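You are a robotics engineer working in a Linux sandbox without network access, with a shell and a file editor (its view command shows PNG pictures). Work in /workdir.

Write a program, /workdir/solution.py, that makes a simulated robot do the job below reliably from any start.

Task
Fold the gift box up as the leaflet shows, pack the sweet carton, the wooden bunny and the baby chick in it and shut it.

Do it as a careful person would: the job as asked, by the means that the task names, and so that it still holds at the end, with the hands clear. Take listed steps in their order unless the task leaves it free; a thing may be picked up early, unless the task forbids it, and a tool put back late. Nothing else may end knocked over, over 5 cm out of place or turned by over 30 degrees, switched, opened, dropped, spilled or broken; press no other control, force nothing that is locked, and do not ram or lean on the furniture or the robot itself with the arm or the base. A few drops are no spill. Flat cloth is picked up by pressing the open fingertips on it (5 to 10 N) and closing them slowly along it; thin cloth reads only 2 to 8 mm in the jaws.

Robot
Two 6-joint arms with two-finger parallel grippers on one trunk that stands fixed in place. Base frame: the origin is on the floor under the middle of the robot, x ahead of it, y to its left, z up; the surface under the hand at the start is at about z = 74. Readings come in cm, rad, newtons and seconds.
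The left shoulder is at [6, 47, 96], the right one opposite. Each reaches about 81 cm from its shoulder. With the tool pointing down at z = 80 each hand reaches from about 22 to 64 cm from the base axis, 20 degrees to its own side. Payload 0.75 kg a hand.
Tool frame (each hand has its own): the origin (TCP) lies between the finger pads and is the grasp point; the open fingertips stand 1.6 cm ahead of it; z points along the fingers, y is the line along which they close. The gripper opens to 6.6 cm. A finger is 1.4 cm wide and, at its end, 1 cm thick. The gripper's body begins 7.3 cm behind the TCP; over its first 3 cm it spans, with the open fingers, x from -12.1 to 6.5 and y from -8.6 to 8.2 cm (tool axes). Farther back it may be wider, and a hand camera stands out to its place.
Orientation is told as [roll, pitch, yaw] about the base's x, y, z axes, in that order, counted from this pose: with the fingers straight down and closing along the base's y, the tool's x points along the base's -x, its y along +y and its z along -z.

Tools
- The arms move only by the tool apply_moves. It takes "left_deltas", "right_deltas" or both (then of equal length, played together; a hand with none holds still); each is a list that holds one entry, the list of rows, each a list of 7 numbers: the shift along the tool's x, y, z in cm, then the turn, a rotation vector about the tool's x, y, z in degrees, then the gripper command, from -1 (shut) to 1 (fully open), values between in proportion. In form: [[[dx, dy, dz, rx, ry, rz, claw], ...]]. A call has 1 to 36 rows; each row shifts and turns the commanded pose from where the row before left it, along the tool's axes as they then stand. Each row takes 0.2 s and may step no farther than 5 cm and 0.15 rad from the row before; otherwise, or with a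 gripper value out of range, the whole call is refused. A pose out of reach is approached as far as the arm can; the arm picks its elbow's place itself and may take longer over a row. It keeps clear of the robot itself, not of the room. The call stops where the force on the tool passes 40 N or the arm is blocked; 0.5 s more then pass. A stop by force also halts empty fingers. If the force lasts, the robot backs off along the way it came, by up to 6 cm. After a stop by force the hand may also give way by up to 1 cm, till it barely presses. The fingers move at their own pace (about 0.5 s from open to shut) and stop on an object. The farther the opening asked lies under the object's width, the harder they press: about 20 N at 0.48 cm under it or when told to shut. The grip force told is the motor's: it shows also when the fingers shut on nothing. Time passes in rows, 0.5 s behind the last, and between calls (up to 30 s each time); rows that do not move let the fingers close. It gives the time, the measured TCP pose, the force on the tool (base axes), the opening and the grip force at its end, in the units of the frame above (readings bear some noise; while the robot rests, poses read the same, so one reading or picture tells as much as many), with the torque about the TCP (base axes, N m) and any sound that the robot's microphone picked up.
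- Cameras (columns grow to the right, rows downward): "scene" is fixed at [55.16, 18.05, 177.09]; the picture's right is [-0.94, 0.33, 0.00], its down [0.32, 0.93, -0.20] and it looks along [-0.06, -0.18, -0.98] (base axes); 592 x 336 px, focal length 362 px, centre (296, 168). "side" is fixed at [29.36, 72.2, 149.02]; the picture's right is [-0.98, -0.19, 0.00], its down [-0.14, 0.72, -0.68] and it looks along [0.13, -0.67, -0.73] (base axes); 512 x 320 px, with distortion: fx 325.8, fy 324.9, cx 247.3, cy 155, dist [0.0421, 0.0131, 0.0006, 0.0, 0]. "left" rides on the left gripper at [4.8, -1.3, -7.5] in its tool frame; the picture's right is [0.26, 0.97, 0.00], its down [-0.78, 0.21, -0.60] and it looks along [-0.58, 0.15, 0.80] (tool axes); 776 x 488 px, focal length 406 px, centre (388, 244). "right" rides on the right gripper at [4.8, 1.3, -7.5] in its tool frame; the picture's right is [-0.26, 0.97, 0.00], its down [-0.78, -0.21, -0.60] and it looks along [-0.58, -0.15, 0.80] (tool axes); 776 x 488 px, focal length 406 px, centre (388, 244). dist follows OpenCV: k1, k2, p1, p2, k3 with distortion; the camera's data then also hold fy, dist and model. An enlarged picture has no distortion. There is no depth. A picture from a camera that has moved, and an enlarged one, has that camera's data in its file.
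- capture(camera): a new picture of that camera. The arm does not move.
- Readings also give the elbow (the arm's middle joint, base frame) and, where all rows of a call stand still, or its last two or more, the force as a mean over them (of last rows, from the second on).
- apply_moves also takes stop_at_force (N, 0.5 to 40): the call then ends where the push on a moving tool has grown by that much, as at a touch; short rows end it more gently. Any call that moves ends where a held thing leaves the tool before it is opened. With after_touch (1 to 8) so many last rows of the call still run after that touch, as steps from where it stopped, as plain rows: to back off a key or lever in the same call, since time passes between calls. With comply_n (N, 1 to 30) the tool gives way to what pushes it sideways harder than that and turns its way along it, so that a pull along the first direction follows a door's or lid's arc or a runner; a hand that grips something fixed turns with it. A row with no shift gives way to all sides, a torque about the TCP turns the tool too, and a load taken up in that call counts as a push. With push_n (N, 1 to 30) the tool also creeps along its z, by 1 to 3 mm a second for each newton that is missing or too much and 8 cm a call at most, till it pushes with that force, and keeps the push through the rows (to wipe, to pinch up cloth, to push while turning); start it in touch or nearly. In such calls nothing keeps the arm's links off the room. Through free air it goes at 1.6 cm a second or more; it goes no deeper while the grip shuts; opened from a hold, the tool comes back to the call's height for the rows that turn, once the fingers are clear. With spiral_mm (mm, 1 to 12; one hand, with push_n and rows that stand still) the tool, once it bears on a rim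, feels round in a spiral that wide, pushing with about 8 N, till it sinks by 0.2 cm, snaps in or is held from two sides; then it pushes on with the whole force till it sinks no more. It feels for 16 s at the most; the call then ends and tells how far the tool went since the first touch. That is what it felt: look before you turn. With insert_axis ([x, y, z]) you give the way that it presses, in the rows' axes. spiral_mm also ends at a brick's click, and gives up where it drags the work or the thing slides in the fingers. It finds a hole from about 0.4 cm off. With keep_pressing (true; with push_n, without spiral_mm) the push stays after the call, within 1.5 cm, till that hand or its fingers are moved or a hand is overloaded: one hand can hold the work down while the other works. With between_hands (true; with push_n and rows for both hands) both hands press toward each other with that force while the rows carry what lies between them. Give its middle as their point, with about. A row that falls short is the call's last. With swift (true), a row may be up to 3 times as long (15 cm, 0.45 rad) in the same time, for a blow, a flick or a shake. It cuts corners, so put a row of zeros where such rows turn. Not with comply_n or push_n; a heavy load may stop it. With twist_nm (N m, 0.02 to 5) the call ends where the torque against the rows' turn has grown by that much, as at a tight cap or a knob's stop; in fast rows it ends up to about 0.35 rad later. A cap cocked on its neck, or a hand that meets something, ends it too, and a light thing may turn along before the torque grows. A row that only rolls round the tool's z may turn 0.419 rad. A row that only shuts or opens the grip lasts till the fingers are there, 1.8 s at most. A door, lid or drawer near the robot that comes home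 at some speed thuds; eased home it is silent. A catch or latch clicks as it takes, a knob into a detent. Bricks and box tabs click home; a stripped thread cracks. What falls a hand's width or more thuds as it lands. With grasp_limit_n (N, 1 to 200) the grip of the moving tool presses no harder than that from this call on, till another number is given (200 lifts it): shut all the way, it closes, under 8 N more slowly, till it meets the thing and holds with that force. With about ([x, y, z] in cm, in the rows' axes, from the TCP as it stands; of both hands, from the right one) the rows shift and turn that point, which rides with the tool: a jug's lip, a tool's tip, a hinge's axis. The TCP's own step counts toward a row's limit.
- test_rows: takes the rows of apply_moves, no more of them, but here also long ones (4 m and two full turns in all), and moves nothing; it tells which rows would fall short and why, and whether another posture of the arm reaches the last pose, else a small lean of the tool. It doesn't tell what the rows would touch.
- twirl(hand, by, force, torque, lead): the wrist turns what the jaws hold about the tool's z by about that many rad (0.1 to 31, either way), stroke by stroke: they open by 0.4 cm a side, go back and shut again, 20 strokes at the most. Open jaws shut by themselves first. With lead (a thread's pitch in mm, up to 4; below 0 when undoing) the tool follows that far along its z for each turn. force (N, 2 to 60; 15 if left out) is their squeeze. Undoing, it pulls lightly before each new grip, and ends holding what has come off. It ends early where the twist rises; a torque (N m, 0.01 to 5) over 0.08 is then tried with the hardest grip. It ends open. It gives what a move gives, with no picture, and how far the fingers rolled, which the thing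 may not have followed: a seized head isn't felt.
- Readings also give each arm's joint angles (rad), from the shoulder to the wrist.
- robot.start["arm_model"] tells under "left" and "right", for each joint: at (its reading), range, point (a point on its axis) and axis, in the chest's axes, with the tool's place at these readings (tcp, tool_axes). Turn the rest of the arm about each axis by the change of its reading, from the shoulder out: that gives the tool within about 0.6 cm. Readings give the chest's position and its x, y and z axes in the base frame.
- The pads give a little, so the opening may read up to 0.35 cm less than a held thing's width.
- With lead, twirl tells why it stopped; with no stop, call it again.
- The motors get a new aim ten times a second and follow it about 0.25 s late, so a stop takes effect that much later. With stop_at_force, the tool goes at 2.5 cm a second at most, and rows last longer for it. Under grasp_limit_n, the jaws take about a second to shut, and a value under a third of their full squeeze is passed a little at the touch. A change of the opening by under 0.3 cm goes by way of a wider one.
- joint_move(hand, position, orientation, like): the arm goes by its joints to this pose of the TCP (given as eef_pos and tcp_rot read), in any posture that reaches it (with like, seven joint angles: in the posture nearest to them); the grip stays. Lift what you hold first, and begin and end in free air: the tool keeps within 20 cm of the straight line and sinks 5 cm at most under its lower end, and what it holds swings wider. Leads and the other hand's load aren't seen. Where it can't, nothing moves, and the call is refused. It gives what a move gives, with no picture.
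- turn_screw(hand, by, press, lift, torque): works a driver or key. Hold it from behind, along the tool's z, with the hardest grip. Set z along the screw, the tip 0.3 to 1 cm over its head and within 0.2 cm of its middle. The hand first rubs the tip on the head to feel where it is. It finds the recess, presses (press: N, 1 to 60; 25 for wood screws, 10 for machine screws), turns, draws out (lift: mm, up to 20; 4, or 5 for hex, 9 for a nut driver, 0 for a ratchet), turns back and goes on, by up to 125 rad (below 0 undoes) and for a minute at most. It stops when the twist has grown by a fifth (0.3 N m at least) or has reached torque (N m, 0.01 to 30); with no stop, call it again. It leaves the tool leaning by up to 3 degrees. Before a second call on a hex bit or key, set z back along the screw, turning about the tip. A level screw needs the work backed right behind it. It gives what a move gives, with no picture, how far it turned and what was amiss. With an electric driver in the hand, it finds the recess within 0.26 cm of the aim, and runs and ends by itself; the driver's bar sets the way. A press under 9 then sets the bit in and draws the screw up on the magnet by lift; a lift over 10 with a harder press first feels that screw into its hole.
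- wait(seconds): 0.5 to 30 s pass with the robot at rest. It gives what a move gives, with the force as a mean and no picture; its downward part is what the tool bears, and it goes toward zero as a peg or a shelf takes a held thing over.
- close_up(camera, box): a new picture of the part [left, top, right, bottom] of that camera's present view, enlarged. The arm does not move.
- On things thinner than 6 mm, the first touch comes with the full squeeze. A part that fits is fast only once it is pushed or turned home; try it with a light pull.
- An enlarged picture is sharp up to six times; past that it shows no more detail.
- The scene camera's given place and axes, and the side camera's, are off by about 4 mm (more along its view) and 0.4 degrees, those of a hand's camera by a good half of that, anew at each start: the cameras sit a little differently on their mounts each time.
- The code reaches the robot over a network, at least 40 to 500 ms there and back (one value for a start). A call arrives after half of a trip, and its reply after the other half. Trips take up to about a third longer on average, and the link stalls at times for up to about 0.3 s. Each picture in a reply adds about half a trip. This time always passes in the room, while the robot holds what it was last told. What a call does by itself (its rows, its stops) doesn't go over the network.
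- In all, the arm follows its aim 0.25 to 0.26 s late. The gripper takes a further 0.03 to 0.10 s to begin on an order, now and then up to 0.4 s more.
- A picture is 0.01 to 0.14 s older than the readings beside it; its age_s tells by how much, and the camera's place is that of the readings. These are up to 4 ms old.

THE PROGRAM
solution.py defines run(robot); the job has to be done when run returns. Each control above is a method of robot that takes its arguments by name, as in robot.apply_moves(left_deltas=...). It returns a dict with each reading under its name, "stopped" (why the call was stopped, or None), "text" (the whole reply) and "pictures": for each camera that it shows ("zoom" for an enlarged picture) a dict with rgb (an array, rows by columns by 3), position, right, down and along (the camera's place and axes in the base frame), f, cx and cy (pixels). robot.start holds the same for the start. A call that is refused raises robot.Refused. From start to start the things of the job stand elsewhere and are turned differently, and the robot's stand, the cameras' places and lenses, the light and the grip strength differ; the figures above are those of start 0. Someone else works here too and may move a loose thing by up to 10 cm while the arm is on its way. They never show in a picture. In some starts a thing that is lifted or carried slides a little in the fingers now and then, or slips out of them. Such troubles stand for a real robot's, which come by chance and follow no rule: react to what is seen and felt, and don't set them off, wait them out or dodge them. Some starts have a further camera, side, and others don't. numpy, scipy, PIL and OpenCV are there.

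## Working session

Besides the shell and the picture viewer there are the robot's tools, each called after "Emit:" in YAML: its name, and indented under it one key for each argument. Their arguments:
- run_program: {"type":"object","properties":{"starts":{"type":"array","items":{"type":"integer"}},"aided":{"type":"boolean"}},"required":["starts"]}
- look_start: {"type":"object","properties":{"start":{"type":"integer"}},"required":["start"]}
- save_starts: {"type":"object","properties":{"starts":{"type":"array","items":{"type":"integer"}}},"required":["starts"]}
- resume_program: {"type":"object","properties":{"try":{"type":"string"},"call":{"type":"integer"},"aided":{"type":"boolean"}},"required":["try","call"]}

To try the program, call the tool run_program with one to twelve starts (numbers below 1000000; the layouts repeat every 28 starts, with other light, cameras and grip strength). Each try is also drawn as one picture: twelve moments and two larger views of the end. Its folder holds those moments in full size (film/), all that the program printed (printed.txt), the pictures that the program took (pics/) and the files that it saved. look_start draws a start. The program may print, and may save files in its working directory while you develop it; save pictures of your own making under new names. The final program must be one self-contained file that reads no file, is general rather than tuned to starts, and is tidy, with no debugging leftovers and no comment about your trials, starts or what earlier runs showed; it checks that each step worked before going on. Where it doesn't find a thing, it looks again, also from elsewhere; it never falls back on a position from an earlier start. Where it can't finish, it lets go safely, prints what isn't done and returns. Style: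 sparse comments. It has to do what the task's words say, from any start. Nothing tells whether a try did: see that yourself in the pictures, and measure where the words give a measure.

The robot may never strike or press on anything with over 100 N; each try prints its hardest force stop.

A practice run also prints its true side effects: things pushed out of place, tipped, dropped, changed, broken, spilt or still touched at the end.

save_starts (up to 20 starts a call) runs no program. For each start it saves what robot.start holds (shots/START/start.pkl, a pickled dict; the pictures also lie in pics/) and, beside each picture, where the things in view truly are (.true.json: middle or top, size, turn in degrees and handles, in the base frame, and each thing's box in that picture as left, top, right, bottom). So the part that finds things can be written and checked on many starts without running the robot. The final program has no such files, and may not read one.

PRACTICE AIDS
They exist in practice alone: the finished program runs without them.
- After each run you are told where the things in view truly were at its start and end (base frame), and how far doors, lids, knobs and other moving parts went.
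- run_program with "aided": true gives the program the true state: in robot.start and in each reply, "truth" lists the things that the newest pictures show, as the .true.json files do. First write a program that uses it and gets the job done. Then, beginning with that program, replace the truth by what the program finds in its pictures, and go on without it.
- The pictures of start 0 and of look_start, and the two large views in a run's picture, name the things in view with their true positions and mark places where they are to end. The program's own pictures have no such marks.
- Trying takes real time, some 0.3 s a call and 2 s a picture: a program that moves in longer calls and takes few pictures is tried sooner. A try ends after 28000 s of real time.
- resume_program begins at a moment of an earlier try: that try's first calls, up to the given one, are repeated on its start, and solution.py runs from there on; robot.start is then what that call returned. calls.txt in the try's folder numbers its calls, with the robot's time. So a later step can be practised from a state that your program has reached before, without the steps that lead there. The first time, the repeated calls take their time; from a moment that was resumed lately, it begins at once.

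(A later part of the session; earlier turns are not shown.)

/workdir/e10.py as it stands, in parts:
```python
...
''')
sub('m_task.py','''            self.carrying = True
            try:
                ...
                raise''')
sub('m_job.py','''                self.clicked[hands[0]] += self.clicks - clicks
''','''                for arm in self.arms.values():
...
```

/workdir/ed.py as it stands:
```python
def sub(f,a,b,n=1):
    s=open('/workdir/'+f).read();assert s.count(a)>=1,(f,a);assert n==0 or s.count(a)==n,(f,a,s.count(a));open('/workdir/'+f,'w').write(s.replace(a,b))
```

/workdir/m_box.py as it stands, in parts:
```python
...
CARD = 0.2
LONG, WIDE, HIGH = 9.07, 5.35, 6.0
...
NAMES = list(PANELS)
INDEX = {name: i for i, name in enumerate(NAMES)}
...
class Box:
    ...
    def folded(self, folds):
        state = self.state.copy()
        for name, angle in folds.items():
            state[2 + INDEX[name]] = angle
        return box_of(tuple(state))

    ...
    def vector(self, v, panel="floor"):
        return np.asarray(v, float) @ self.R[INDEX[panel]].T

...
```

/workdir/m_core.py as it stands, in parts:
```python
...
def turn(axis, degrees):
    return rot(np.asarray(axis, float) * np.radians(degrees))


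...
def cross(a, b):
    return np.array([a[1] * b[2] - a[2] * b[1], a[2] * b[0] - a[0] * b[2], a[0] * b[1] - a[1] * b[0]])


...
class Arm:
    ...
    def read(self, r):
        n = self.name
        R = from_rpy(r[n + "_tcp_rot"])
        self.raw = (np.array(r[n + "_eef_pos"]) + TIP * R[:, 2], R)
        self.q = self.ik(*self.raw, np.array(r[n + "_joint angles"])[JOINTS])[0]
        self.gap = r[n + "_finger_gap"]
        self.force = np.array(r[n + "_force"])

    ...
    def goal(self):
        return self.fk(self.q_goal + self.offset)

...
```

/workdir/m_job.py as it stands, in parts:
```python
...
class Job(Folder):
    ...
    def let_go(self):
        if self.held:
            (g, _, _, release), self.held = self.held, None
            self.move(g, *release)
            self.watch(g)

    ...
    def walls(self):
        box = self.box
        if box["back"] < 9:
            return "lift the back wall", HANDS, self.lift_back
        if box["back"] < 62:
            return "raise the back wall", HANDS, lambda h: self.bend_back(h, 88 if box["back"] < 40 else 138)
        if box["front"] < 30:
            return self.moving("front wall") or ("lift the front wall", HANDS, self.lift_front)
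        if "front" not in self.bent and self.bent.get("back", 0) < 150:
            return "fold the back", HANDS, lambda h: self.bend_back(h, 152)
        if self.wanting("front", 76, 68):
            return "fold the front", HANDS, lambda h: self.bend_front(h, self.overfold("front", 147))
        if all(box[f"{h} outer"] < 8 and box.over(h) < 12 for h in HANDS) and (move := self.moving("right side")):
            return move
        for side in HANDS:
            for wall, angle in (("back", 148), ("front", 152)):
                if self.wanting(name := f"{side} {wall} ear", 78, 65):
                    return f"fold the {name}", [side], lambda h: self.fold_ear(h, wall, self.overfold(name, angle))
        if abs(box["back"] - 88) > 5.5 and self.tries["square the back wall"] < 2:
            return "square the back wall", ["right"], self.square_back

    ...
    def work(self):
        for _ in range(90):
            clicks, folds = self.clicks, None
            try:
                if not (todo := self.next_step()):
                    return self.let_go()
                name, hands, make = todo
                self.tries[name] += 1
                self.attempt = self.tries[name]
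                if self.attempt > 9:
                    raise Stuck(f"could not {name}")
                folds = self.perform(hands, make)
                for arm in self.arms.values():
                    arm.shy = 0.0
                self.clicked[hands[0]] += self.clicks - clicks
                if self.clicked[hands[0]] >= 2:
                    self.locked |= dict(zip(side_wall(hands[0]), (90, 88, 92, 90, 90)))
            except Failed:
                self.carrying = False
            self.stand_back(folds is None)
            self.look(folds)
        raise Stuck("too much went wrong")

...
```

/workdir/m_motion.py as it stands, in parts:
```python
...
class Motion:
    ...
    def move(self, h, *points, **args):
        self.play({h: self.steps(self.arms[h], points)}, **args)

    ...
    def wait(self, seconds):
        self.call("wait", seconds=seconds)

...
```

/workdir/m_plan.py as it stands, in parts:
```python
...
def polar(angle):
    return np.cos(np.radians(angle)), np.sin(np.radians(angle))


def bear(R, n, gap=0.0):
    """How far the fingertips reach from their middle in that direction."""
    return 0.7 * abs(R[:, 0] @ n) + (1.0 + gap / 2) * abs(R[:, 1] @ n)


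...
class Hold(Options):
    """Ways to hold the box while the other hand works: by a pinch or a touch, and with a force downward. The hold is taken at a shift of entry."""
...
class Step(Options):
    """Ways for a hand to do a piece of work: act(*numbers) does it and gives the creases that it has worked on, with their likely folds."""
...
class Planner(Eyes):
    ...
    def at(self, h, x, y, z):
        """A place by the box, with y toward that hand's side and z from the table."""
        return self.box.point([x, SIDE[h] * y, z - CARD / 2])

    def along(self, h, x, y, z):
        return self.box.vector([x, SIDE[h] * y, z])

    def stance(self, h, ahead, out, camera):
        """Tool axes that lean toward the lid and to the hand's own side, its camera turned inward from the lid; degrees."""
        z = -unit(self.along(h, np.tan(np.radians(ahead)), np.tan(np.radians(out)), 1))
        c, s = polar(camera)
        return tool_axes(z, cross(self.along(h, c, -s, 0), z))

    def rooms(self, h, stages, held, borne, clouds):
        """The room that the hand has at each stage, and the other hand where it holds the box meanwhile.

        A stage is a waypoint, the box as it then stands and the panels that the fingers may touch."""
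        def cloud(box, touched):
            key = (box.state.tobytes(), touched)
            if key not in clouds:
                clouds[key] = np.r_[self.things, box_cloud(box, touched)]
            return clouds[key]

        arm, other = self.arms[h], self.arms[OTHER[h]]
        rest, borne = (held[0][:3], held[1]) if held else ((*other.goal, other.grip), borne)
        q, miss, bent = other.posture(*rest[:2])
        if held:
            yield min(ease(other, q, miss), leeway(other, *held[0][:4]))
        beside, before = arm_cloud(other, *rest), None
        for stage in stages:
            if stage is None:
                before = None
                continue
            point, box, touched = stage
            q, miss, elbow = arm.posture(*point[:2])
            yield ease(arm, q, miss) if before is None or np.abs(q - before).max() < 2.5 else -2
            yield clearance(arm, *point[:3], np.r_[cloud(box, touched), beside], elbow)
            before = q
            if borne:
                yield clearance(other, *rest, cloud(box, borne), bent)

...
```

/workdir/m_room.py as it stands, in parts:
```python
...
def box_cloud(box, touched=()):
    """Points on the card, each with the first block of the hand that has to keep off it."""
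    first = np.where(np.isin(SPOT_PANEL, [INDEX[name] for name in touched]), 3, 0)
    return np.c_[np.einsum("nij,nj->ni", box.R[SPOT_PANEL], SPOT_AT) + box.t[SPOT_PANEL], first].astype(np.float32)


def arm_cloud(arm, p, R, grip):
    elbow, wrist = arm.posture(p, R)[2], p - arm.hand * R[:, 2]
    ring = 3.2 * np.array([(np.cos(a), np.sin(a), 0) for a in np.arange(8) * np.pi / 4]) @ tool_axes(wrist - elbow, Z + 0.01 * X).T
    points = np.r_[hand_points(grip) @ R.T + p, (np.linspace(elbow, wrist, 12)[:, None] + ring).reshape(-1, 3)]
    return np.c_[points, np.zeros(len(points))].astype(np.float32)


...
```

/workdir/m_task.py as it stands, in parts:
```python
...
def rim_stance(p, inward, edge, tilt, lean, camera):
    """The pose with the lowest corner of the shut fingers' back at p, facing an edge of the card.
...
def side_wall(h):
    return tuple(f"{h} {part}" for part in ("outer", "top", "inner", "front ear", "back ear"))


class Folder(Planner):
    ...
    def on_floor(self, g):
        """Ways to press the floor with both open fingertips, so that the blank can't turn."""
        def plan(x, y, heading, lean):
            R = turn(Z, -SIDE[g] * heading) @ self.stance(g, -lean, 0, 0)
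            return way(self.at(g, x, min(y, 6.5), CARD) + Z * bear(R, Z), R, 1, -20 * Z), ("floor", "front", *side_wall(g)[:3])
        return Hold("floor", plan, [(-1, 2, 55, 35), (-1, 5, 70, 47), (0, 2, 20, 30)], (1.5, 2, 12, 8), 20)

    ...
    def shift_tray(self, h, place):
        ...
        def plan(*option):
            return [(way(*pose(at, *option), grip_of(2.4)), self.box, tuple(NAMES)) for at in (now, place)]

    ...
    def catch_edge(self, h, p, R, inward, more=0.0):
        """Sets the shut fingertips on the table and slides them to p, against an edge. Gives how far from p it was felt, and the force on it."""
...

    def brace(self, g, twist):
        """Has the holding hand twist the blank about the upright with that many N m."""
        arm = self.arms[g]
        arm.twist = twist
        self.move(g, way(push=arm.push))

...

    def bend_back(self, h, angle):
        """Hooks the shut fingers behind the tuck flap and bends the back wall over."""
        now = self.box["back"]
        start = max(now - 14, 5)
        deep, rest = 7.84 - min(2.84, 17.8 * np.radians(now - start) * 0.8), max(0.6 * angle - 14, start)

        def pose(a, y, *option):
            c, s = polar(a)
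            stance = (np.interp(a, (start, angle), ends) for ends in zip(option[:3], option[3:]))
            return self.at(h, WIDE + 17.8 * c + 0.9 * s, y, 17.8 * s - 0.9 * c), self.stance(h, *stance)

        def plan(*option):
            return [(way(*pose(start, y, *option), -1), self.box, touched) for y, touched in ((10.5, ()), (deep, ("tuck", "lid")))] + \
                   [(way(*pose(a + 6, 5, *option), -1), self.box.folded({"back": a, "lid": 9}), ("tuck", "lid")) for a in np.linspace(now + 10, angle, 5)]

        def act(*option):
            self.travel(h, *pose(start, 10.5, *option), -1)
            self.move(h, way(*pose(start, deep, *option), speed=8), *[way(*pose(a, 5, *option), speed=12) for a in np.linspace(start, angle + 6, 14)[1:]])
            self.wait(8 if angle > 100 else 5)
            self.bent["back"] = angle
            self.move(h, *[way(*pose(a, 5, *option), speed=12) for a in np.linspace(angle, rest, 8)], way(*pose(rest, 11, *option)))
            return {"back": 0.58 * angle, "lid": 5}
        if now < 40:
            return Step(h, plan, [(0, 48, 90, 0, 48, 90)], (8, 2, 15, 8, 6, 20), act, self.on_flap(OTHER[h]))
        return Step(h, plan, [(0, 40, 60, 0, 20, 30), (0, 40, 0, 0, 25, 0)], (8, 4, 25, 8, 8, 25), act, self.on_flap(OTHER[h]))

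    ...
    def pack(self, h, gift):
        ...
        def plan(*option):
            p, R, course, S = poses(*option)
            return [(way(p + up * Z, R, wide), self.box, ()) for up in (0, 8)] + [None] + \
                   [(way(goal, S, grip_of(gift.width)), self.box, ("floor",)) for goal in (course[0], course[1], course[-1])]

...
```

```bash
cd /workdir && cat m_box.py m_room.py; cat fake.py
```

```text
from m_core import *

# ---------------------------------------------------------------- the box
# Box frame: origin under the middle of the floor, x toward the lid, y to the left; z = 0 is the card's mid-plane.
CARD = 0.2
LONG, WIDE, HIGH = 9.07, 5.35, 6.0
LID_AT, TUCK_AT, EAR_AT, WING_AT, TOP_AT, INNER_AT = 11.35, 21.83, 8.85, 8.27, 15.07, 15.57


def mirrored(half):
    return half + [(x, -y) for x, y in half[::-1]]


def box_panels():
    """name: (parent, point on the crease, its axis, outline in the flat blank)"""
    panels = {
        "floor": (None, (0, 0), Z, mirrored([(WIDE, LONG), (-WIDE, LONG)])),
        "front": ("floor", (-WIDE, 0), Y, mirrored([(-10.24, 0.2), (-10.55, 0.8), (-11.33, 1.1), (-11.33, EAR_AT), (-WIDE, EAR_AT)])),
        "back": ("floor", (WIDE, 0), -Y, mirrored([(LID_AT, EAR_AT), (WIDE, EAR_AT)])),
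        "lid": ("back", (LID_AT, 0), -Y, mirrored([(TUCK_AT, WING_AT), (LID_AT, WING_AT)])),
        "tuck": ("lid", (TUCK_AT, 0), -Y, mirrored([(27.26, 5.62), (27.1, 6.48), (26.62, 7.18), (25.92, 7.66), (25.06, 7.84), (TUCK_AT, 7.84)])),
    }
    ear = [(11.17, EAR_AT), (11.0, 11.32), (9.57, 13.78), (5.97, 13.78), (5.58, 13.42), (5.58, EAR_AT)]
    wing = [(21.34, WING_AT), (19.49, 13.44), (15.94, 13.44), (14.63, 12.55), (13.51, 11.65), (12.62, 10.76), (12.03, 9.87), (11.7, 9.0), (11.58, WING_AT)]
    sides = [
        ("front ear", "front", EAR_AT, [(-x, y) for x, y in ear]),
        ("back ear", "back", EAR_AT, ear),
        ("wing", "lid", WING_AT, wing),
        ("outer", "floor", LONG, [(5.44, LONG), (5.44, TOP_AT), (-5.44, TOP_AT), (-5.44, LONG)]),
        ("top", "outer", TOP_AT, [(5.1, TOP_AT), (5.1, INNER_AT), (-5.1, INNER_AT), (-5.1, TOP_AT)]),
        ("inner", "top", INNER_AT, [(5.1, INNER_AT), (4.85, 21.38), (3.9, 21.38), (3.7, 21.58), (1.95, 21.58), (1.75, 21.38), (-1.75, 21.38),
                                    (-1.95, 21.58), (-3.7, 21.58), (-3.9, 21.38), (-4.85, 21.38), (-5.1, INNER_AT)]),
    ]
    for side, s in zip(HANDS, (1, -1)):
        for name, parent, at, outline in sides:
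            parent = parent if parent in panels else f"{side} {parent}"
            panels[f"{side} {name}"] = (parent, (0, s * at), s * X, [(x, s * y) for x, y in outline])
    return panels


PANELS = box_panels()
NAMES = list(PANELS)
INDEX = {name: i for i, name in enumerate(NAMES)}
GRID = 20  # cells a cm in the map of the flat blank


def flat_map():
    labels = np.full((44 * GRID, 48 * GRID), -1, np.int32)
    for i, (_, _, _, outline) in enumerate(PANELS.values()):
        corners = ((np.array(outline) + [14, 24]) * GRID - 0.5)[:, ::-1]
        cv2.fillPoly(labels, [np.round(corners * 16).astype(np.int32)], i, shift=4)
    return labels


LABELS = flat_map()


def label_at(x, y):
    i = np.clip(((x + 14) * GRID).astype(int), 0, LABELS.shape[0] - 1)
    j = np.clip(((y + 24) * GRID).astype(int), 0, LABELS.shape[1] - 1)
    return LABELS[i, j]


def edge_samples(step=0.45):
    """Points along the panels' edges: panel, place, direction and outward normal, in the flat blank."""
    out = []
    for i, (_, _, _, outline) in enumerate(PANELS.values()):
        poly = np.c_[outline, np.zeros(len(outline))]
        sign = np.sign(np.cross(poly, np.roll(poly, -1, 0))[:, 2].sum())
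        for a, b in zip(poly, np.roll(poly, -1, 0)):
            length = np.linalg.norm(b - a)
            n = int((length - 0.4) / step)
            for s in 0.2 + (np.arange(n) + 0.5) / max(n, 1) * (length - 0.4):
                t = (b - a) / length
                out.append((i, a + s * t, t, sign * np.cross(t, Z)))
    return [np.array(column) for column in zip(*out)]


EDGE_PANEL, EDGE_AT, EDGE_ALONG, EDGE_OUT = edge_samples()


class Box:
    """state: x, y, yaw, then the fold of each crease; angles in degrees."""

    def __init__(self, state):
        self.state = np.array(state, float)
        n = len(NAMES)
        self.R, self.t = np.empty((n, 3, 3)), np.empty((n, 3))
        self.R[0], self.t[0] = turn(Z, state[2]), [state[0], state[1], TABLE + CARD / 2]
        for i in range(1, n):
            parent, at, axis, _ = PANELS[NAMES[i]]
            k, at = INDEX[parent], np.array([*at, 0.0])
            self.R[i] = self.R[k] @ turn(axis, state[2 + i])
            self.t[i] = self.t[k] + (self.R[k] - self.R[i]) @ at

    def __getitem__(self, name):
        return self.state[2 + INDEX[name]]

    def over(self, side):
        """How far a side's inner wall is rolled over its outer wall."""
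        return self[f"{side} top"] + self[f"{side} inner"]

    def placed(self, place):
        return Box(np.r_[place, self.state[3:]])

    def folded(self, folds):
        state = self.state.copy()
        for name, angle in folds.items():
            state[2 + INDEX[name]] = angle
        return box_of(tuple(state))

    def point(self, p, panel="floor"):
        i = INDEX[panel]
        return np.asarray(p, float) @ self.R[i].T + self.t[i]

    def vector(self, v, panel="floor"):
        return np.asarray(v, float) @ self.R[INDEX[panel]].T

    def local(self, p, panel="floor"):
        i = INDEX[panel]
        return (np.asarray(p, float) - self.t[i]) @ self.R[i]

    def edges(self, k, lift):
        R = self.R[EDGE_PANEL[k]]
        return np.einsum("nij,nj->ni", R, EDGE_AT[k]) + R[:, :, 2] * lift[:, None] + self.t[EDGE_PANEL[k]]

    def cast(self, origin, rays, panels=None):
        """The first panel that each ray meets (-1 for none) and how far along the ray it lies."""
        label, depth = np.full(len(rays), -1), np.full(len(rays), np.inf)
        for i in range(len(NAMES)) if panels is None else panels:
            o, d = (origin - self.t[i]) @ self.R[i], rays @ self.R[i]
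            s = np.clip(-o[2] / (d[:, 2] + 1e-12), -1e4, 1e4)
            hit = (label_at(o[0] + s * d[:, 0], o[1] + s * d[:, 1]) == i) & (s > 0) & (s < depth)
            label[hit], depth[hit] = i, s[hit]
        return label, depth


@lru_cache(500)
def box_of(state):
    return Box(state)


def flat_box(x, y, yaw):
    return Box(np.r_[x, y, yaw, np.zeros(len(NAMES) - 1)])
from m_box import *

# ---------------------------------------------------------------- clearance
PLATFORM_EDGE, PLATFORM_TOP = 17.0, 83.0


def gap_of(grip):
    return 3.3 * (grip + 1)


def grip_of(gap):
    return gap / 3.3 - 1


@cache
def hand_blocks(grip, loaded=False):
    """The gripper's half y > 0 as blocks in the frame of its fingertips: middles and half sizes. The first four are a finger."""
    g = gap_of(grip) / 2
    spans = [(-w, w, g, g + t, near, far) for w, t, near, far in [(0.7, 1.0, 0, 2.5), (1.5, 1.6, 2.5, 4.5), (2.6, 2.5, 4.5, 7), (3.0, 2.5, 7, 9)]]
    spans += [(-3, 3, -8.6, 8.6, 8.9, 12), (3, 6.5, -3, 3, 8.5, 11.5), (-12.3, -3, -2.8, 2.8, 10.5, 16), (-3.2, 3.2, -3.5, 3.5, 12, 24)]
    spans += [(-3.3, 3.3, -g, g, -0.5, 1.5)] * loaded
    spans = np.array(spans, np.float32).reshape(-1, 3, 2) * np.float32([[1], [1], [-1]])
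    return spans.mean(2), np.abs(spans[:, :, 1] - spans[:, :, 0]) / 2


@cache
def hand_points(grip):
    points = []
    for middle, half in zip(*hand_blocks(grip)):
        grid = np.stack(np.meshgrid(*[np.linspace(-1, 1, 2 + int(h)) for h in half]), -1).reshape(-1, 3)
        points.append(middle + grid[np.abs(grid).max(1) == 1] * half)
    points = np.concatenate(points)
    points = points[points[:, 1] >= 0]
    return np.r_[points, points * [1, -1, 1]]


def panel_points():
    x, y = (a.ravel() for a in np.meshgrid(np.arange(-10.5, 28, 1.5), np.arange(-21, 22, 1.5)))
    label = label_at(x, y)
    return np.r_[label[label >= 0], EDGE_PANEL[::2]], np.r_[np.c_[x, y, 0 * x][label >= 0], EDGE_AT[::2]]


SPOT_PANEL, SPOT_AT = panel_points()


def box_cloud(box, touched=()):
    """Points on the card, each with the first block of the hand that has to keep off it."""
    first = np.where(np.isin(SPOT_PANEL, [INDEX[name] for name in touched]), 3, 0)
    return np.c_[np.einsum("nij,nj->ni", box.R[SPOT_PANEL], SPOT_AT) + box.t[SPOT_PANEL], first].astype(np.float32)


def arm_cloud(arm, p, R, grip):
    elbow, wrist = arm.posture(p, R)[2], p - arm.hand * R[:, 2]
    ring = 3.2 * np.array([(np.cos(a), np.sin(a), 0) for a in np.arange(8) * np.pi / 4]) @ tool_axes(wrist - elbow, Z + 0.01 * X).T
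    points = np.r_[hand_points(grip) @ R.T + p, (np.linspace(elbow, wrist, 12)[:, None] + ring).reshape(-1, 3)]
    return np.c_[points, np.zeros(len(points))].astype(np.float32)


def off_platform(p, R, grip):
    out = hand_points(grip) @ R.T + p - [PLATFORM_EDGE, 0, PLATFORM_TOP]
    return np.maximum(out[:, 0], out[:, 2]).min()


def leeway(arm, p, R, grip, force=(0, 0, 0)):
    """How readily the robot takes the command for this pose, which it keeps off its platform by its own readings; on the scale of a clearance."""
    q = arm.posture(p, R)[0] - arm.offset
    return 2 * off_platform(*arm.fk(q - (arm.slack(q, force)[1] if np.any(force) else 0)), grip) - 0.4 - 2 * arm.shy


def clearance(arm, p, R, grip, cloud, elbow, loaded=False):
    """How near the hand and the forearm come to these points and the platform, and the hand behind its tips to the table."""
    middle, half = hand_blocks(grip, loaded)
    local = np.float32(R.T) @ cloud[:, :3].T - np.float32(R.T @ p)[:, None]
    x, y, z = local
    close = x * x + y * y + (z + 11) ** 2 < 280
    d = np.abs(np.array([x[close], np.abs(y[close]), z[close]]) - middle[:, :, None]) - half[:, :, None]
    d = np.sqrt((np.maximum(d, 0) ** 2).sum(1)) + np.minimum(d.max(1), 0)
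    near = d[np.arange(len(d))[:, None] >= cloud[close, 3]].min(initial=5.0)
    low = p + (middle * [1, 0, 1]) @ R.T - (half + middle * Y) @ np.abs(R.T)
    near = min(near, low[1:, 2].min() - TABLE)
    if (np.maximum(low[:, 0] - PLATFORM_EDGE, low[:, 2] - PLATFORM_TOP) < 2.5 + arm.shy).any():
        near = min(near, off_platform(p, R, grip), leeway(arm, p, R, grip))
    link = np.float32(R.T @ (elbow - p) + arm.hand * Z)
    z = z + np.float32(arm.hand)
    t = np.clip((x * link[0] + y * link[1] + z * link[2]) / (link @ link), 0, 1)
    return float(min(near, np.sqrt(((x - t * link[0]) ** 2 + (y - t * link[1]) ** 2 + (z - t * link[2]) ** 2).min(initial=1e4)) - 4.0))
"""offline dry run: ideal robot and ideal folding. fake.py START..."""
import sys,os;sys.path.insert(0,'/workdir')
from dev import *
import dev,off
from lib0 import truth
dev.vlog=lambda *a,**k:None
class Fake(Job):
    T=0
    def call(s,name,**a):
        for k,v in a.items():
            if k.endswith('_deltas'):
                r=np.array(v[0]);assert len(r)<37 and np.linalg.norm(r[:,:3],axis=1).max()<5 and np.radians(np.linalg.norm(r[:,3:6],axis=1).max())<.15,r
        s.T+=a.get('seconds',.7)+.2*max([len(v[0]) for k,v in a.items() if k.endswith('_deltas')]+[0])
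        return {'stopped':None,'text':''}
    def play(s,plans,**a):
        super().play(plans,**a)
        for h in plans: s.arms[h].q=s.arms[h].q_goal.copy();s.arms[h].gap=3.3 if s.gift else .5
    gift=False
    def confirm(s): pass
    def aim(s,h,g): return np.zeros(3)
    def look(s,folds): s.box=s.box.folded(folds or {})
    def find_gifts(s): s.note({})
    def take_stock(s): pass
    def shift_tray(s,h,place):
        st=super().shift_tray(h,place);act=st.act
        def a(*o): r=act(*o);print('tray',s.tray,place-s.tray[0],o);s.tray=(place,s.tray[1]);return r
        st.act=a;return st
    def choose(s,work,hold=None,**k):
        r=super().choose(work,hold,**k);s.o+=' %s%.1f'%(work.h[0],r[0]);s.low=max(r[0],s.low)
        if r[0]<0 and r[0]>-2 and WHY: s.o+='['+off.explain(s,work.h,work.plan(*r[1]),hold and hold.plan(*r[2]))+']'
        return r
    def next_step(s):
        if s.o and (s.low<LOW or 'FAIL' in s.o or 'move' in s.o and 0): print('  ',s.o,s.box.state[:3] if 'move' in s.o else '',flush=True)
        t=super().next_step();s.o=t and t[0];s.low=-99;s.gift=t and 'pack' in t[0];return t
    def perform(s,*a):
        try: return super().perform(*a)
        except Failed as e: s.o+=' FAIL '+str(e);raise
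WHY=True;LOW=0
for n in map(int,sys.argv[1:]):
    M=off.setup(n,True,Fake);M.room=M.things;M.o='';T=truth(n);t0=time.process_time()
    for name,(k,d) in {'carton':('sweet carton',0),'bunny':('wooden bunny',90),'chick':('baby chick',90)}.items():
        g=find_gift(M.lens,name,M.level)
        if g is None and k in T: g=Gift(name,[*T[k]['centre'][:2],74.4],T[k]['yaw']+d)
        if g: M.gifts[name]=g
    for a in M.arms.values(): a.sent=a.fk(a.q)
    print(n,M.box.state[:3]);M.note({})
    try: M.work();print('   done',end='')
    except Stuck as e: print('   END',e,end='')
    print(' sim %d cpu %d'%(M.T,time.process_time()-t0),flush=True)
```

```bash
cd /workdir && cat m_vision.py; cat ed.py
```

```text
from m_box import *

# ---------------------------------------------------------------- pictures


def sample(image, uv, outside=0.0):
    return map_coordinates(image, [uv[..., 1] - 0.5, uv[..., 0] - 0.5], order=1, cval=outside)


def hues(r, g, b):
    return np.log((r + 6) / (g + 6)), np.log((b + 6) / (g + 6))


def balance(picture):
    """The gains for red, green and blue that give card and table in this picture their usual hues."""
    smooth = cv2.GaussianBlur(picture["rgb"].astype(np.float32), (0, 0), 1.5)
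    lit = (smooth.max(2) > 70) & (smooth.max(2) < 250)
    counts = np.histogram2d(*(hue[lit] for hue in hues(*cv2.split(smooth))), 150, [(-1.5, 1.5)] * 2)[0]
    counts = cv2.GaussianBlur(counts, (0, 0), 1.3)
    both = counts[6:, 18:] * counts[:-6, :-18]
    red, blue = np.array(np.unravel_index(both.argmax(), both.shape)) * 0.02 - 1.49 - [0.21, -0.29]
    gains = np.exp([-red, 0, -blue])
    return gains / gains.prod() ** (1 / 3)


class View:
    def __init__(self, picture, gains, pose=None):
        self.picture = picture
        self.f, self.centre = picture["f"], np.array([picture["cx"], picture["cy"]])
        self.size = np.array(picture["rgb"].shape[1::-1])
        self.p, self.R = pose or told_pose(picture)
        raw = cv2.GaussianBlur(picture["rgb"].astype(np.float32), (0, 0), 0.8)
        r, g, b = cv2.split(raw * np.float32(gains))
        middle, clipped = np.clip(r, np.minimum(g, b), np.maximum(g, b)), np.moveaxis(raw > 247, 2, 0)
        r, g, b = (np.where(full, np.maximum(channel, middle), channel) for channel, full in zip((r, g, b), clipped))
        self.lr, self.lb = lr, lb = hues(r, g, b)
        self.green, self.magenta = g, r + b - 2 * g
        self.pink = np.float32((lr + lb > 0.17) & (lr > 0.1) & (r > 45) | clipped[0] & (lr > 0.05) & (lb > 0.025))
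        self.wood = np.float32((lb < -0.13) & (lr + lb < 0.1) & (r > 50))
        self.blue = np.float32((lb - lr > 0.2) & (lb > 0.03) & (b > 60))
        self.pale = np.float32((np.abs(lr) < 0.13) & (np.abs(lb) < 0.13) & (g > 100))
        self.dark = np.uint8((g < 110) & (np.abs(r - g) < 22) & (np.abs(b - g) < 18))

    def project(self, P, pose=None):
        p, R = pose or (self.p, self.R)
        d = (np.asarray(P, float) - p) @ R
        return self.centre + self.f * d[..., :2] / np.maximum(d[..., 2:], 0.1)

    def rays(self, uv):
        d = (np.asarray(uv, float) - self.centre) / self.f
        return np.concatenate([d, np.ones_like(d[..., :1])], -1) @ self.R.T

    def on_level(self, uv, z):
        d = self.rays(uv)
        return self.p + d * (z - self.p[2]) / d[..., 2:]


def told_pose(picture):
    axes = np.column_stack([picture["right"], picture["down"], picture["along"]])
    return np.array(picture["position"], float), Rotation.from_matrix(axes).as_matrix()


def grid(*axes):
    return np.stack(np.meshgrid(*axes), -1).reshape(-1, len(axes))


def shifted(pose, d):
    return pose[0] + d[:3], rot(d[3:]) @ pose[1]


def find_blank(view):
    """Matches the flat blank's shape to the pink on the table. Gives the box and the share of it that is seen."""
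    cells = 2
    gx, gy = np.meshgrid(np.arange(-20, 100, 1 / cells), np.arange(-70, 80, 1 / cells), indexing="ij")
    uv = view.project(np.dstack([gx, gy, np.full(gx.shape, TABLE + CARD)]))
    pink, wood = sample(view.pink, uv), sample(view.wood, uv)
    tx, ty = np.meshgrid(*[np.arange(-30 * cells, 30 * cells + 1) / cells] * 2, indexing="ij")
    best = (-np.inf,)
    for yaw in range(-180, 180, 3):
        c, s = np.cos(np.radians(yaw)), np.sin(np.radians(yaw))
        shape = (label_at(c * tx + s * ty, c * ty - s * tx) >= 0).astype(np.float32)
        score = cv2.matchTemplate(pink - wood, shape, cv2.TM_CCORR) / shape.sum()
        i, j = np.unravel_index(score.argmax(), score.shape)
        if score[i, j] > best[0]:
            best = (score[i, j], gx[i, j] + 30, gy[i, j] + 30, yaw)
    return flat_box(*best[1:]), best[0]


def seen_edges(view, box):
    """The box's edge points in sight: index, side of the card, pixel, outward normal, what lies beyond."""
    k = np.arange(len(EDGE_AT))
    R = box.R[EDGE_PANEL]
    P = box.edges(k, np.zeros(len(k)))
    along, out = np.einsum("nij,nj->ni", R, EDGE_ALONG), np.einsum("nij,nj->ni", R, EDGE_OUT)
    u = view.project(P)
    t = view.project(P + 0.01 * along) - u
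    n = unit(np.c_[t[:, 1], -t[:, 0]] + 1e-12)
    n *= np.where(((view.project(P + 0.01 * out) - u) * n).sum(1) < 0, -1, 1)[:, None]
    lift = CARD / 2 * np.sign(((view.project(P + 0.01 * R[:, :, 2]) - u) * n).sum(1))
    depth = (P - view.p) @ view.R[:, 2]
    reach = (0.3 * view.f / np.maximum(depth, 1))[:, None]
    first = box.cast(view.p, view.rays(u - 0.3 * reach * n))[1]
    inside = box.cast(view.p, view.rays(u - reach * n))[0]
    beyond = box.cast(view.p, view.rays(u + reach * n))[0]
    ok = (depth > 3) & (first > depth - 0.5) & (inside >= 0) & (u > 4).all(1) & (u < view.size - 4).all(1)
    ok &= np.linalg.norm(t, axis=1) > 0.3 * 0.01 * view.f / np.maximum(depth, 1)
    k, lift = k[ok], lift[ok]
    return k, lift, view.project(box.edges(k, lift)), n[ok], beyond[ok]


def nearest_step(strength, t, reach):
    """Where along each line the strongest step lies, near ones preferred."""
    j = (strength * np.exp(-0.5 * (t / reach) ** 2)).argmax(1)
    w = np.where(np.abs(np.arange(len(t)) - j[:, None]) <= 2, np.maximum(strength, 0) ** 2, 0)
    return w @ t / (w.sum(1) + 1e-9), strength[np.arange(len(j)), j] > 0


def outline_points(view, u, n, reach, beyond):
    t = np.arange(-reach - 3, reach + 3.01, 0.5)
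    line = u[:, None] + n[:, None] * t[:, None]
    pink, other, m = sample(view.pink, line), sample(beyond, line), sample(view.magenta, line)
    strength = np.where((pink[:, :-12] > 0.9) & (other[:, 12:] > 0.9), m[:, 4:-8] - m[:, 8:-4], 0)
    d, ok = nearest_step(strength, t[6:-6], reach)
    return u + n * d[:, None], ok


def locate_camera(view, box, search):
    """Fits the camera's pose to the flat blank. Gives the pose and its covariance, or None."""
    told = (view.p, view.R)
    d = np.zeros(6)
    flat = np.flatnonzero(label_at(*(EDGE_AT + 0.9 * EDGE_OUT).T[:2]) < 0)
    if search:
        score = cv2.GaussianBlur(view.pink - view.wood, (0, 0), 4)
        inner, outer = (box.point(EDGE_AT[flat[::2]] + s * EDGE_OUT[flat[::2]]) for s in (-0.9, 0.9))
        shifts = grid(*[np.arange(-search, search + 1, 5)] * 2)[:, None]
        best = -np.inf
        for roll in np.radians(np.arange(-10, 11, 2.5)):
            for ahead in (-2, 0, 2):
                trial = np.r_[ahead * view.R[:, 2], roll * view.R[:, 2]]
                pose = shifted(told, trial)
                s = (sample(score, view.project(inner, pose) + shifts) - sample(score, view.project(outer, pose) + shifts)).sum(1)
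                if s.max() > best:
                    best, (du, dv) = s.max(), shifts[s.argmax(), 0] / view.f
                    d = trial + np.r_[0, 0, 0, dv * view.R[:, 0] - du * view.R[:, 1]]
    for reach in (20, 16, 12, 8, 5, 3, 3):
        view.p, view.R = shifted(told, d)
        k, lift, u, n, _ = seen_edges(view, box)
        target, ok = outline_points(view, u, n, reach, view.wood)
        ok &= np.isin(k, flat)
        if ok.sum() < 40:
            return None
        P, target, n = box.edges(k[ok], lift[ok]), target[ok], n[ok]
        fit = least_squares(lambda d: np.r_[((view.project(P, shifted(told, d)) - target) * n).sum(1), 0.1 * d[:3]],
                            d, loss="cauchy", f_scale=max(0.5, reach / 6))
        d = fit.x
    if np.median(np.abs(fit.fun)) > 0.5 or np.percentile(np.abs(fit.fun), 85) > 1.2:
        return None
    view.p, view.R = shifted(told, d)
    return (view.p, view.R), 0.4 ** 2 * np.linalg.inv(fit.jac.T @ fit.jac)


# ---------------------------------------------------------------- the table and the things on it
CELL = 0.5
TABLE_X, TABLE_Y = np.meshgrid(np.arange(10, 85, CELL), np.arange(-55, 55, CELL), indexing="ij")


def blobs(mask, close):
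    mask = cv2.morphologyEx(mask.astype(np.uint8), cv2.MORPH_CLOSE, np.ones((close, close), np.uint8))
    return sorted(cv2.findContours(mask, cv2.RETR_EXTERNAL, cv2.CHAIN_APPROX_SIMPLE)[0], key=cv2.contourArea, reverse=True)


def hull(mask, area):
    """The cells within the convex hull of all patches of at least that many square cm."""
    mask = cv2.morphologyEx(mask.astype(np.uint8), cv2.MORPH_OPEN, np.ones((2, 2), np.uint8))
    patches = [outline for outline in blobs(mask, 3) if cv2.contourArea(outline) * CELL ** 2 > area]
    return cv2.fillPoly(0 * mask, [cv2.convexHull(np.concatenate(patches))] if patches else [], 1) > 0


def survey(view):
    """How far each cell of the table is from its edge, the tray and the leaflet, points on these two, and the tray's rectangle."""
    uv = view.project(np.dstack([TABLE_X, TABLE_Y, np.full(TABLE_X.shape, TABLE + 0.4)]))
    table = hull(sample(view.wood + view.pink, uv) > 0.5, 250)
    tray = hull((sample(view.blue, uv) > 0.5) & table, 15)
    paper = hull((sample(view.pale, uv) > 0.5) & table & ~tray & (TABLE_X > 48), 60)
    beyond = np.cumsum(paper, 0) > 0
    foot = (np.cumsum(beyond, 0) == 1) & (np.arange(TABLE_Y.shape[1]) % 4 == 0)
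    rim = tray & (np.indices(tray.shape) % 3 == 0).all(0)
    points = [np.c_[TABLE_X[m] + 0.45 * z, TABLE_Y[m], np.tile([TABLE + z, m is rim], (m.sum(), 1))] for m, z in [(rim, 1)] + [(foot, z) for z in range(0, 28, 3)]]
    free = (table & ~tray & ~beyond).astype(np.uint8)
    middle, size, yaw = cv2.minAreaRect(np.float32(np.c_[TABLE_X[tray], TABLE_Y[tray]]))
    return cv2.distanceTransform(free, cv2.DIST_L2, 5) * CELL, np.concatenate(points).astype(np.float32), (np.array([*middle, yaw]), np.array(size) / 2)


def prism(outline, height):
    return np.array([(x, y, z) for x, y in outline for z in (0, height)], float)


def disc(x, radius):
    return [(x + radius * np.cos(a), radius * np.sin(a)) for a in np.arange(16) * np.pi / 8]


def ball(x, z, radius, half):
    return np.array([(*p, z + half * np.sin(a)) for a in np.linspace(-1.5, 1.5, 7) for p in disc(x, radius * np.cos(a))])


# each gift as convex parts, with the origin under the point where it is gripped and its width along y
GIFTS = {
    "carton": [prism(mirrored([(3, 2), (-3, 2)]), 2.2)],
    "bunny": [prism(disc(-0.4, 1.7), 1.8), prism(disc(2.1, 1.15), 1.8), prism(mirrored([(2.6, 0.9), (4.3, 1.0), (4.8, 0.55)]), 1.8)],
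    "chick": [ball(0, 1.3, 1.7, 1.3), ball(0.65, 2.45, 1.05, 1.05)],
}


class Gift:
    def __init__(self, name, foot, heading):
        self.name, self.foot, self.heading, self.match = name, np.array(foot, float), heading, 1.0
        self.parts = [part @ turn(Z, heading).T + foot for part in GIFTS[name]]
        self.width = 2 * float(GIFTS[name][0][:, 1].max())

    def cloud(self):
        points = np.concatenate([np.r_[part[::3], (part[::3] + part.mean(0)) / 2] if len(part) > 12 else np.linspace(part, np.roll(part, 2, 0), 4).reshape(-1, 3)
                                 for part in self.parts])
        return np.c_[points, np.zeros(len(points))].astype(np.float32)

    def shadow(self, view, corner, shape):
        mask = np.zeros(shape, np.uint8)
        for part in self.parts:
            cv2.fillConvexPoly(mask, cv2.convexHull(np.round((view.project(part) - corner - 0.5) * 8).astype(np.int32)), 1, shift=3)
        return mask


def middle_of(mask):
    m = cv2.moments(mask, True)
    return np.array([m["m10"], m["m01"]]) / max(m["m00"], 1) + 0.5


def find_gift(view, name, level):
    """The gift whose outline best matches a patch of its colour, or None. level(p) is the height of what it would stand on there."""
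    lr, lb, green = view.lr, view.lb, view.green
    colour = {"carton": (lr < -0.15) & (lr + lb < -0.35) & (green > 40),
              "bunny": (lr > -0.09) & (lb > -0.16) & (lr + lb < 0.16) & (green > 95),
              "chick": (lb < -0.58) & (lr > -0.08) & (green > 50)}[name]
    best, half = (0.62, None), np.concatenate(GIFTS[name]).mean(0)[2]
    for outline in blobs(cv2.morphologyEx(colour.astype(np.uint8), cv2.MORPH_OPEN, np.ones((2, 2), np.uint8)), 3)[:40]:
        u, v, w, h = cv2.boundingRect(outline)
        spot = view.on_level([u + w / 2, v + h / 2], TABLE + half)
        z, scale = level(spot), view.f / np.linalg.norm(spot - view.p)
        if z is None or not (2.5 < max(w, h) / scale < 12 and cv2.contourArea(outline) > 5 * scale ** 2):
            continue
        corner, shape = np.array([u - w // 2, v - h // 2]), (2 * h, 2 * w)
        patch = cv2.fillPoly(np.zeros(shape, np.uint8), [outline - corner], 1)
        target = view.on_level(corner + middle_of(patch), z + half)

        def match(heading):
            gift = Gift(name, target - half * Z, heading)
            for _ in range(2):
                gift = Gift(name, gift.foot + target - view.on_level(corner + middle_of(gift.shadow(view, corner, shape)), z + half), heading)
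            mask = gift.shadow(view, corner, shape)
            return (mask & patch).sum() / (mask | patch).sum(), gift
        found = max(map(match, range(0, 360, 15)), key=lambda m: m[0])
        found = max(map(match, found[1].heading + np.arange(-9, 10, 1.5)), key=lambda m: m[0])
        beak = np.argwhere((lr > 0.45) & (lb < -0.6))[:, ::-1] + 0.5 if name == "chick" else []
        beak = [d for d in view.on_level(beak, z + 2.45) - found[1].foot if 1.2 < math.hypot(*d[:2]) < 2.6] if len(beak) else []
        if len(beak) > 2:
            found = found[0], match(np.degrees(math.atan2(*np.median(beak, 0)[1::-1])))[1]
        found[1].match = found[0]
        best = max(best, found, key=lambda m: m[0])
    return best[1]
def sub(f,a,b,n=1):
    s=open('/workdir/'+f).read();assert s.count(a)>=1,(f,a);assert n==0 or s.count(a)==n,(f,a,s.count(a));open('/workdir/'+f,'w').write(s.replace(a,b))
```

```bash
cd /workdir && mkdir -p snap/081 && cp m_*.py snap/081/ && python3 - <<'E'
from ed import sub
s=open('m_task.py').read()
a=s.index('    def brace(self');b=s.index('    def bend_back(self')
new='''    def pry(self, h, pose, inward, more, stages):
        """Lifts an edge by the fingers' friction, while the holding hand twists against their push so that the blank can't turn.

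        A stage is the angles that pose(angle) goes through and the seconds that the crease is then given to set."""
        holder = self.arms[OTHER[h]]
        error, preload = self.catch_edge(h, *pose(0), inward, more)
        holder.twist = -0.7 * cross(pose(0)[0] - holder.pose[0], preload * inward)[2] / 100
        self.move(OTHER[h], way(push=holder.push))
        for angles, seconds in stages:
            self.move(h, *[way(pose(a)[0] + error, pose(a)[1], push=preload * inward, speed=12) for a in angles])
            if seconds:
                self.wait(seconds)
        holder.twist = 0.0
        self.move(h, way(), way(self.arms[h].goal[0] - 2.5 * inward))
        self.move(OTHER[h], way(push=holder.push))

    def lift_back(self, h):
        """Raises back wall, lid and tuck flap as one, by the flap's side edge."""
        inward, ahead = self.along(h, 0, -1, 0), self.box.vector(X)

        def pose(a, tilt):
            c, s = polar(a)
            ce, se = polar(a + min(a / 4, 3))
            R = turn(self.box.vector([ce, 0, se]), -SIDE[h] * np.interp(a, (0, 2, 10, 20, 36), (-4, 9, 14, 16, 35))) @ self.stance(h, -tilt, 0, 0)
            return self.at(h, WIDE + 17.7 * c, 7.84, 17.7 * s) - R[:, 1] * np.sign(R[:, 1] @ inward) + 0.7 * R[:, 0] * np.sign(R[:, 0] @ ahead), R

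        def plan(tilt):
            return [(way(*pose(a, tilt), -1), self.box.folded({"back": b, "lid": b / 4}), ("tuck", "lid")) for a, b in ((0, 0), (3, 2), (20, 17), (44, 38))]

        def act(tilt):
            stages = [((0.5, 1.2, 2, 3), 0), ((6, 10, 15), 0), ((20, 25, 30), 3), ((35, 40, 44), 5), ((40, 35, 30), 0)]
            self.pry(h, lambda a: pose(a, tilt), inward, 0.6 * (self.box["back"] < 3), stages)
            return {"back": 12, "lid": 0}
        return Step(h, plan, [(14,)], (4,), act, self.on_floor(OTHER[h]))

    def lift_lid(self, h):
        """Lifts the lid by its wing's far edge, so that the tuck flap stays off the table and is easier to catch."""
        inward, edge = self.along(h, -0.942, -0.337, 0), self.along(h, -0.337, 0.942, 0)

        def pose(a, tilt, camera):
            c, s = polar(a)
            return rim_stance(self.at(h, 8.35 + 11.85 * c, 11.45, 11.85 * s), inward, edge, tilt, np.interp(a, (0, 4.5, 13), (-4, 10, 16)), camera)

        def plan(*option):
            return [(way(*pose(a, *option), -1), self.box.folded({"back": a / 2, "lid": a / 2}), (f"{h} wing", "lid", "tuck")) for a in (0, 4.5, 16, 38)]

        def act(*option):
            self.pry(h, lambda a: pose(a, *option), inward, 1.2, [((1.5, 3, 4.5), 0), ((8, 11, 16, 22, 30, 38), 4), ((30, 22, 16), 0)])
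            return {"back": 3, "lid": 3}
        return Step(h, plan, [(7, 1), (7, -1)], (2, 0), act, self.on_floor(OTHER[h]))

'''
open('m_task.py','w').write(s[:a]+new+s[b:])
sub('m_task.py','''            return way(self.at(g, x, min(y, 6.5), CARD) + Z * bear(R, Z), R, 1, -20 * Z), ("floor", "front", *side_wall(g)[:3])
        return Hold("floor", plan, [(-1, 2, 55, 35), (-1, 5, 70, 47), (0, 2, 20, 30)], (1.5, 2, 12, 8), 20)''','''            return way(self.at(g, x, min(y, 6.5), CARD) + Z * bear(R, Z), R, 1, -19 * Z), ("floor", "front", *side_wall(g)[:3])
        if 4 < self.attempt < 9:
            return Hold("near floor", plan, [(-3, 4, 45, 35), (-3, 2, 20, 30)], (0.7, 2, 8, 6), 19)
        return Hold("floor", plan, [(-1, 2, 55, 35), (-1, 5, 70, 47), (0, 2, 20, 30)], (1.5, 2, 12, 8), 19)''')
sub('m_task.py','self.box, tuple(NAMES)) for at in','self.box, ("tray", *NAMES)) for at in')
sub('m_task.py','[(way(p + up * Z, R, wide), self.box, ()) for up in (0, 8)]','[(way(p + up * Z, R, wide), self.box, ("tray",)) for up in (0, 8)]')
sub('m_room.py','[INDEX[name] for name in touched]','[INDEX.get(name, -1) for name in touched]')
sub('m_plan.py','clouds[key] = np.r_[self.things, box_cloud(box, touched)]','clouds[key] = np.r_[self.things * np.float32([1, 1, 1, "tray" in touched]), box_cloud(box, touched)]')
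sub('m_plan.py','the box as it then stands and the panels that the fingers may touch','the box as it then stands and what the fingers may touch')
sub('m_plan.py','''        beside, before = arm_cloud(other, *rest), None
''','''        beside, before = arm_cloud(other, *rest), None
        if shy := max(arm.shy, other.shy):
            beside = np.r_[beside, beside + np.float32([0, 2 * SIDE[h] * shy, -2 * shy, 0])]
''')
sub('m_job.py','''            return "lift the back wall", HANDS, self.lift_back''','''            by_wing = box["back"] < 2 and self.tries["lift the back wall"] % 3 == 2
            return "lift the back wall", HANDS, self.lift_lid if by_wing else self.lift_back''')
sub('m_job.py','if self.attempt > 9:','if self.attempt > 12:')
sub('m_job.py','''            (g, _, _, release), self.held = self.held, None
''','''            (g, _, _, release), self.held = self.held, None
            self.arms[g].twist = 0.0
''')
E
grep -n "def explain" -A28 off.py; ls shots | wc -l
```

```text
26:def explain(self,h,stages,held):
27-    arm=self.arms[h];other=self.arms[OTHER[h]];o=[];rest=(*other.goal,other.grip);head=''
28-    if held:
29-        rest,borne=held[0][:3],held[1];head='H'+es(other,*other.posture(*rest[:2]))
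30-    for pt,box,touched in filter(None,stages):
31-        if not pt: o.append('h:'+(who(self,other,*rest,box,borne) if held else ''));continue
32-        p,R,grip=pt[:3]
33-        q,miss,e=arm.posture(p,R)
34-        c=clearance(arm,p,R,grip,arm_cloud(other,*rest),e);w=who(self,arm,p,R,grip,box,touched)
35-        hw=who(self,other,*rest,box,borne) if held else ''
36-        o.append(w+es(arm,q,miss)+(' %.1farm'%c if c<.6 and c<clearance(arm,p,R,grip,self.things,e) else '')+(' H:'+hw if hw else ''))
37-    return head+' '+'|'.join(o)
38-def test(M,step,why=False):
39-    room,a,b=M.choose(step,step.hold)
40-    if why: print('  %.1f'%room,a,b,explain(M,step.h,step.plan(*a),step.hold and step.hold.plan(*b)))
41-    return room
42-UP={'back':85,'lid':5};UP2={**UP,'front':88};EARS={**UP2,**{f'{h} {w} ear':88 for h in HANDS for w in('front','back')}}
43-def side(h,o,t,i): return {f'{h} outer':o,f'{h} top':t,f'{h} inner':i}
44-RD={**EARS,**side('right',90,90,90)};DONE={**RD,**side('left',90,90,90)};WINGS={**DONE,'left wing':92,'right wing':92}
45-MAIN={'lf':({'back':81,'lid':5},lambda M:M.lift_front('left')),'bb':({'back':81,'lid':5,'front':50},lambda M:M.bend_back('left',150)),
46-'bf':({**UP,'front':50},lambda M:M.bend_front('left',147)),'lbe':(UP2,lambda M:M.fold_ear('left','back',148)),
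47-'lfe':({**UP2,'left back ear':88},lambda M:M.fold_ear('left','front',152)),
48-'rbe':({**UP2,'left back ear':88,'left front ear':88},lambda M:M.fold_ear('right','back',148)),
49-'rfe':({**EARS,'right front ear':0},lambda M:M.fold_ear('right','front',152)),'sq':({**EARS,'back':75},lambda M:M.square_back('right'))}
50-for h,B in(('right',EARS),('left',RD)):
51-    MAIN[h[0]+'li']=(B,lambda M,h=h:M.lift_side(h));MAIN[h[0]+'ra']=({**B,**side(h,0,5,23)},lambda M,h=h:M.raise_side(h))
52-    MAIN[h[0]+'ro']=({**B,**side(h,48,10,28)},lambda M,h=h:M.roll_side(h));MAIN[h[0]+'cl']=({**B,**side(h,90,80,100)},lambda M,h=h:M.click_side(h))
53-LID={'lw':(DONE,lambda M:M.fold_wing('left',155)),'rw':({**DONE,'left wing':92},lambda M:M.fold_wing('right',155)),
54-'tu':(WINGS,lambda M:M.fold_tuck('right',95)),'sh':({**WINGS,'tuck':56},lambda M:M.shut_lid('right'))}
48
```

```bash
cd /workdir && (time python3 fake.py $(seq 0 13) > /tmp/f0.txt 2>&1) 2>/tmp/t0 & cd /workdir && python3 fake.py $(seq 14 27) > /tmp/f1.txt 2>&1; wait; cat /tmp/f0.txt /tmp/f1.txt | cut -c1-170; cat /tmp/t0
```

```text
Still running in the background as job /tmp/bash_jobs.1000/e79ec8d00f9e (pid 10013).
```

```bash
cd /workdir; cat /tmp/f0.txt /tmp/f1.txt | cut -c1-150
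```

```text
0 [36.9 21.  -6. ]
   done sim 1093 cpu 46
1 [ 32.3  12.7 -12. ]
   raise the back wall l-0.0[H |-0.0lwing|||||] r-0.1[H |-0.1rwing L1|||||] l-0.0[ |-0.0lwing|||||] 
   done sim 1097 cpu 36
2 [ 28.3   2.4 -25. ]
   done sim 1061 cpu 45
3 [ 32.3   2.9 -15. ]
   done sim 1065 cpu 39
4 [36.9 14.2 -1. ]
   done sim 1129 cpu 34
5 [34.9  8.1  3. ]
   done sim 1069 cpu 38
6 [26.1  3.2 -4. ]
   done sim 1102 cpu 40
7 [37.9 15.8 -8. ]
   done sim 1098 cpu 41
8 [ 25.9   2.6 -20. ]
tray (array([ 42.6, -22.9,  45. ]), array([12.2,  6.4])) [  1.5  -2.  -12. ] (np.float64(0.0), np.float64(2.980976819477562), np.float64(-1.0), np.flo
   raise the back wall l-2.2 r-0.0[H 0.4things|-0.0things|||||] r-0.0[ 0.1things|0.1things|||||] 
   done sim 1131 cpu 46
9 [ 35.7  10.9 -17. ]
   raise the back wall l-0.5[H -0.1lwing L1|-0.5lwing L1|||||] r-0.0[H |-0.0rwing L1|||||] r-0.0[ |-0.0rwing L1|||||] 
   done sim 1063 cpu 38
10 [30.8 11.4 31. ]
   done sim 1086 cpu 33
11 [31.2  9.9 -9. ]
   done sim 1120 cpu 41
12 [38.  19.7  5. ]
   done sim 1095 cpu 42
13 [33.5 16.  14. ]
   done sim 1116 cpu 35
14 [ 28.5   5.3 -22. ]
tray (array([ 44.7, -24.1,  20.6]), array([ 6.4, 12.6])) [ 2. -3.  0.] (np.float64(0.0), np.float64(3.0), np.float64(-1.0), np.float64(0.0))
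   raise the back wall l-1.5[H 0.3lwing H:-0.6env|-0.6lwing L1 H:-0.6env| H:-0.6env| H:-0.6env| H:-0.6env| H:-0.7rwing| H:-1.2rwing] r-0.1[H -0.1thing
   done sim 1123 cpu 48
15 [30.1 15.3 16. ]
   lift the front wall l-0.2[H L1 |0.4env|-0.2env||] r-0.4[H |0.4env|-0.4env||] l-0.1[ |0.4env|-0.1env||] 
   pack the carton r-1.1[  L1||-0.5tuck|-1.0lid|-1.1tuck L1] l-0.1[ 0.3lid L1||||0.5rtop] 
   done sim 1114 cpu 45
16 [ 33.9   8.1 -23. ]
   done sim 1079 cpu 45
17 [32.6  5.6 20. ]
   done sim 1069 cpu 30
18 [ 25.2   8.6 -27. ]
   done sim 1073 cpu 37
19 [33.7 10.3 22. ]
   done sim 1099 cpu 38
20 [ 25.9  13.3 -10. ]
   done sim 1118 cpu 45
21 [ 33.1  17.9 -10. ]
   roll the right side in r-0.3[ |||| 0.5arm| L1 -0.2arm| L1 -0.2arm| L1 0.2arm] r-0.3[H ||||| L1| L1| L1] r-0.3[ ||||| L1| L1| L1] 
   done sim 1174 cpu 70
22 [38.1 10.8  7. ]
   done sim 1101 cpu 35
23 [37.1 17.2  8. ]
   done sim 1092 cpu 34
24 [ 36.8  11.9 -24. ]
   done sim 1130 cpu 49
25 [35.7 19.3 24. ]
   done sim 1099 cpu 43
26 [ 33.   20.3 -11. ]
   done sim 1102 cpu 41
```

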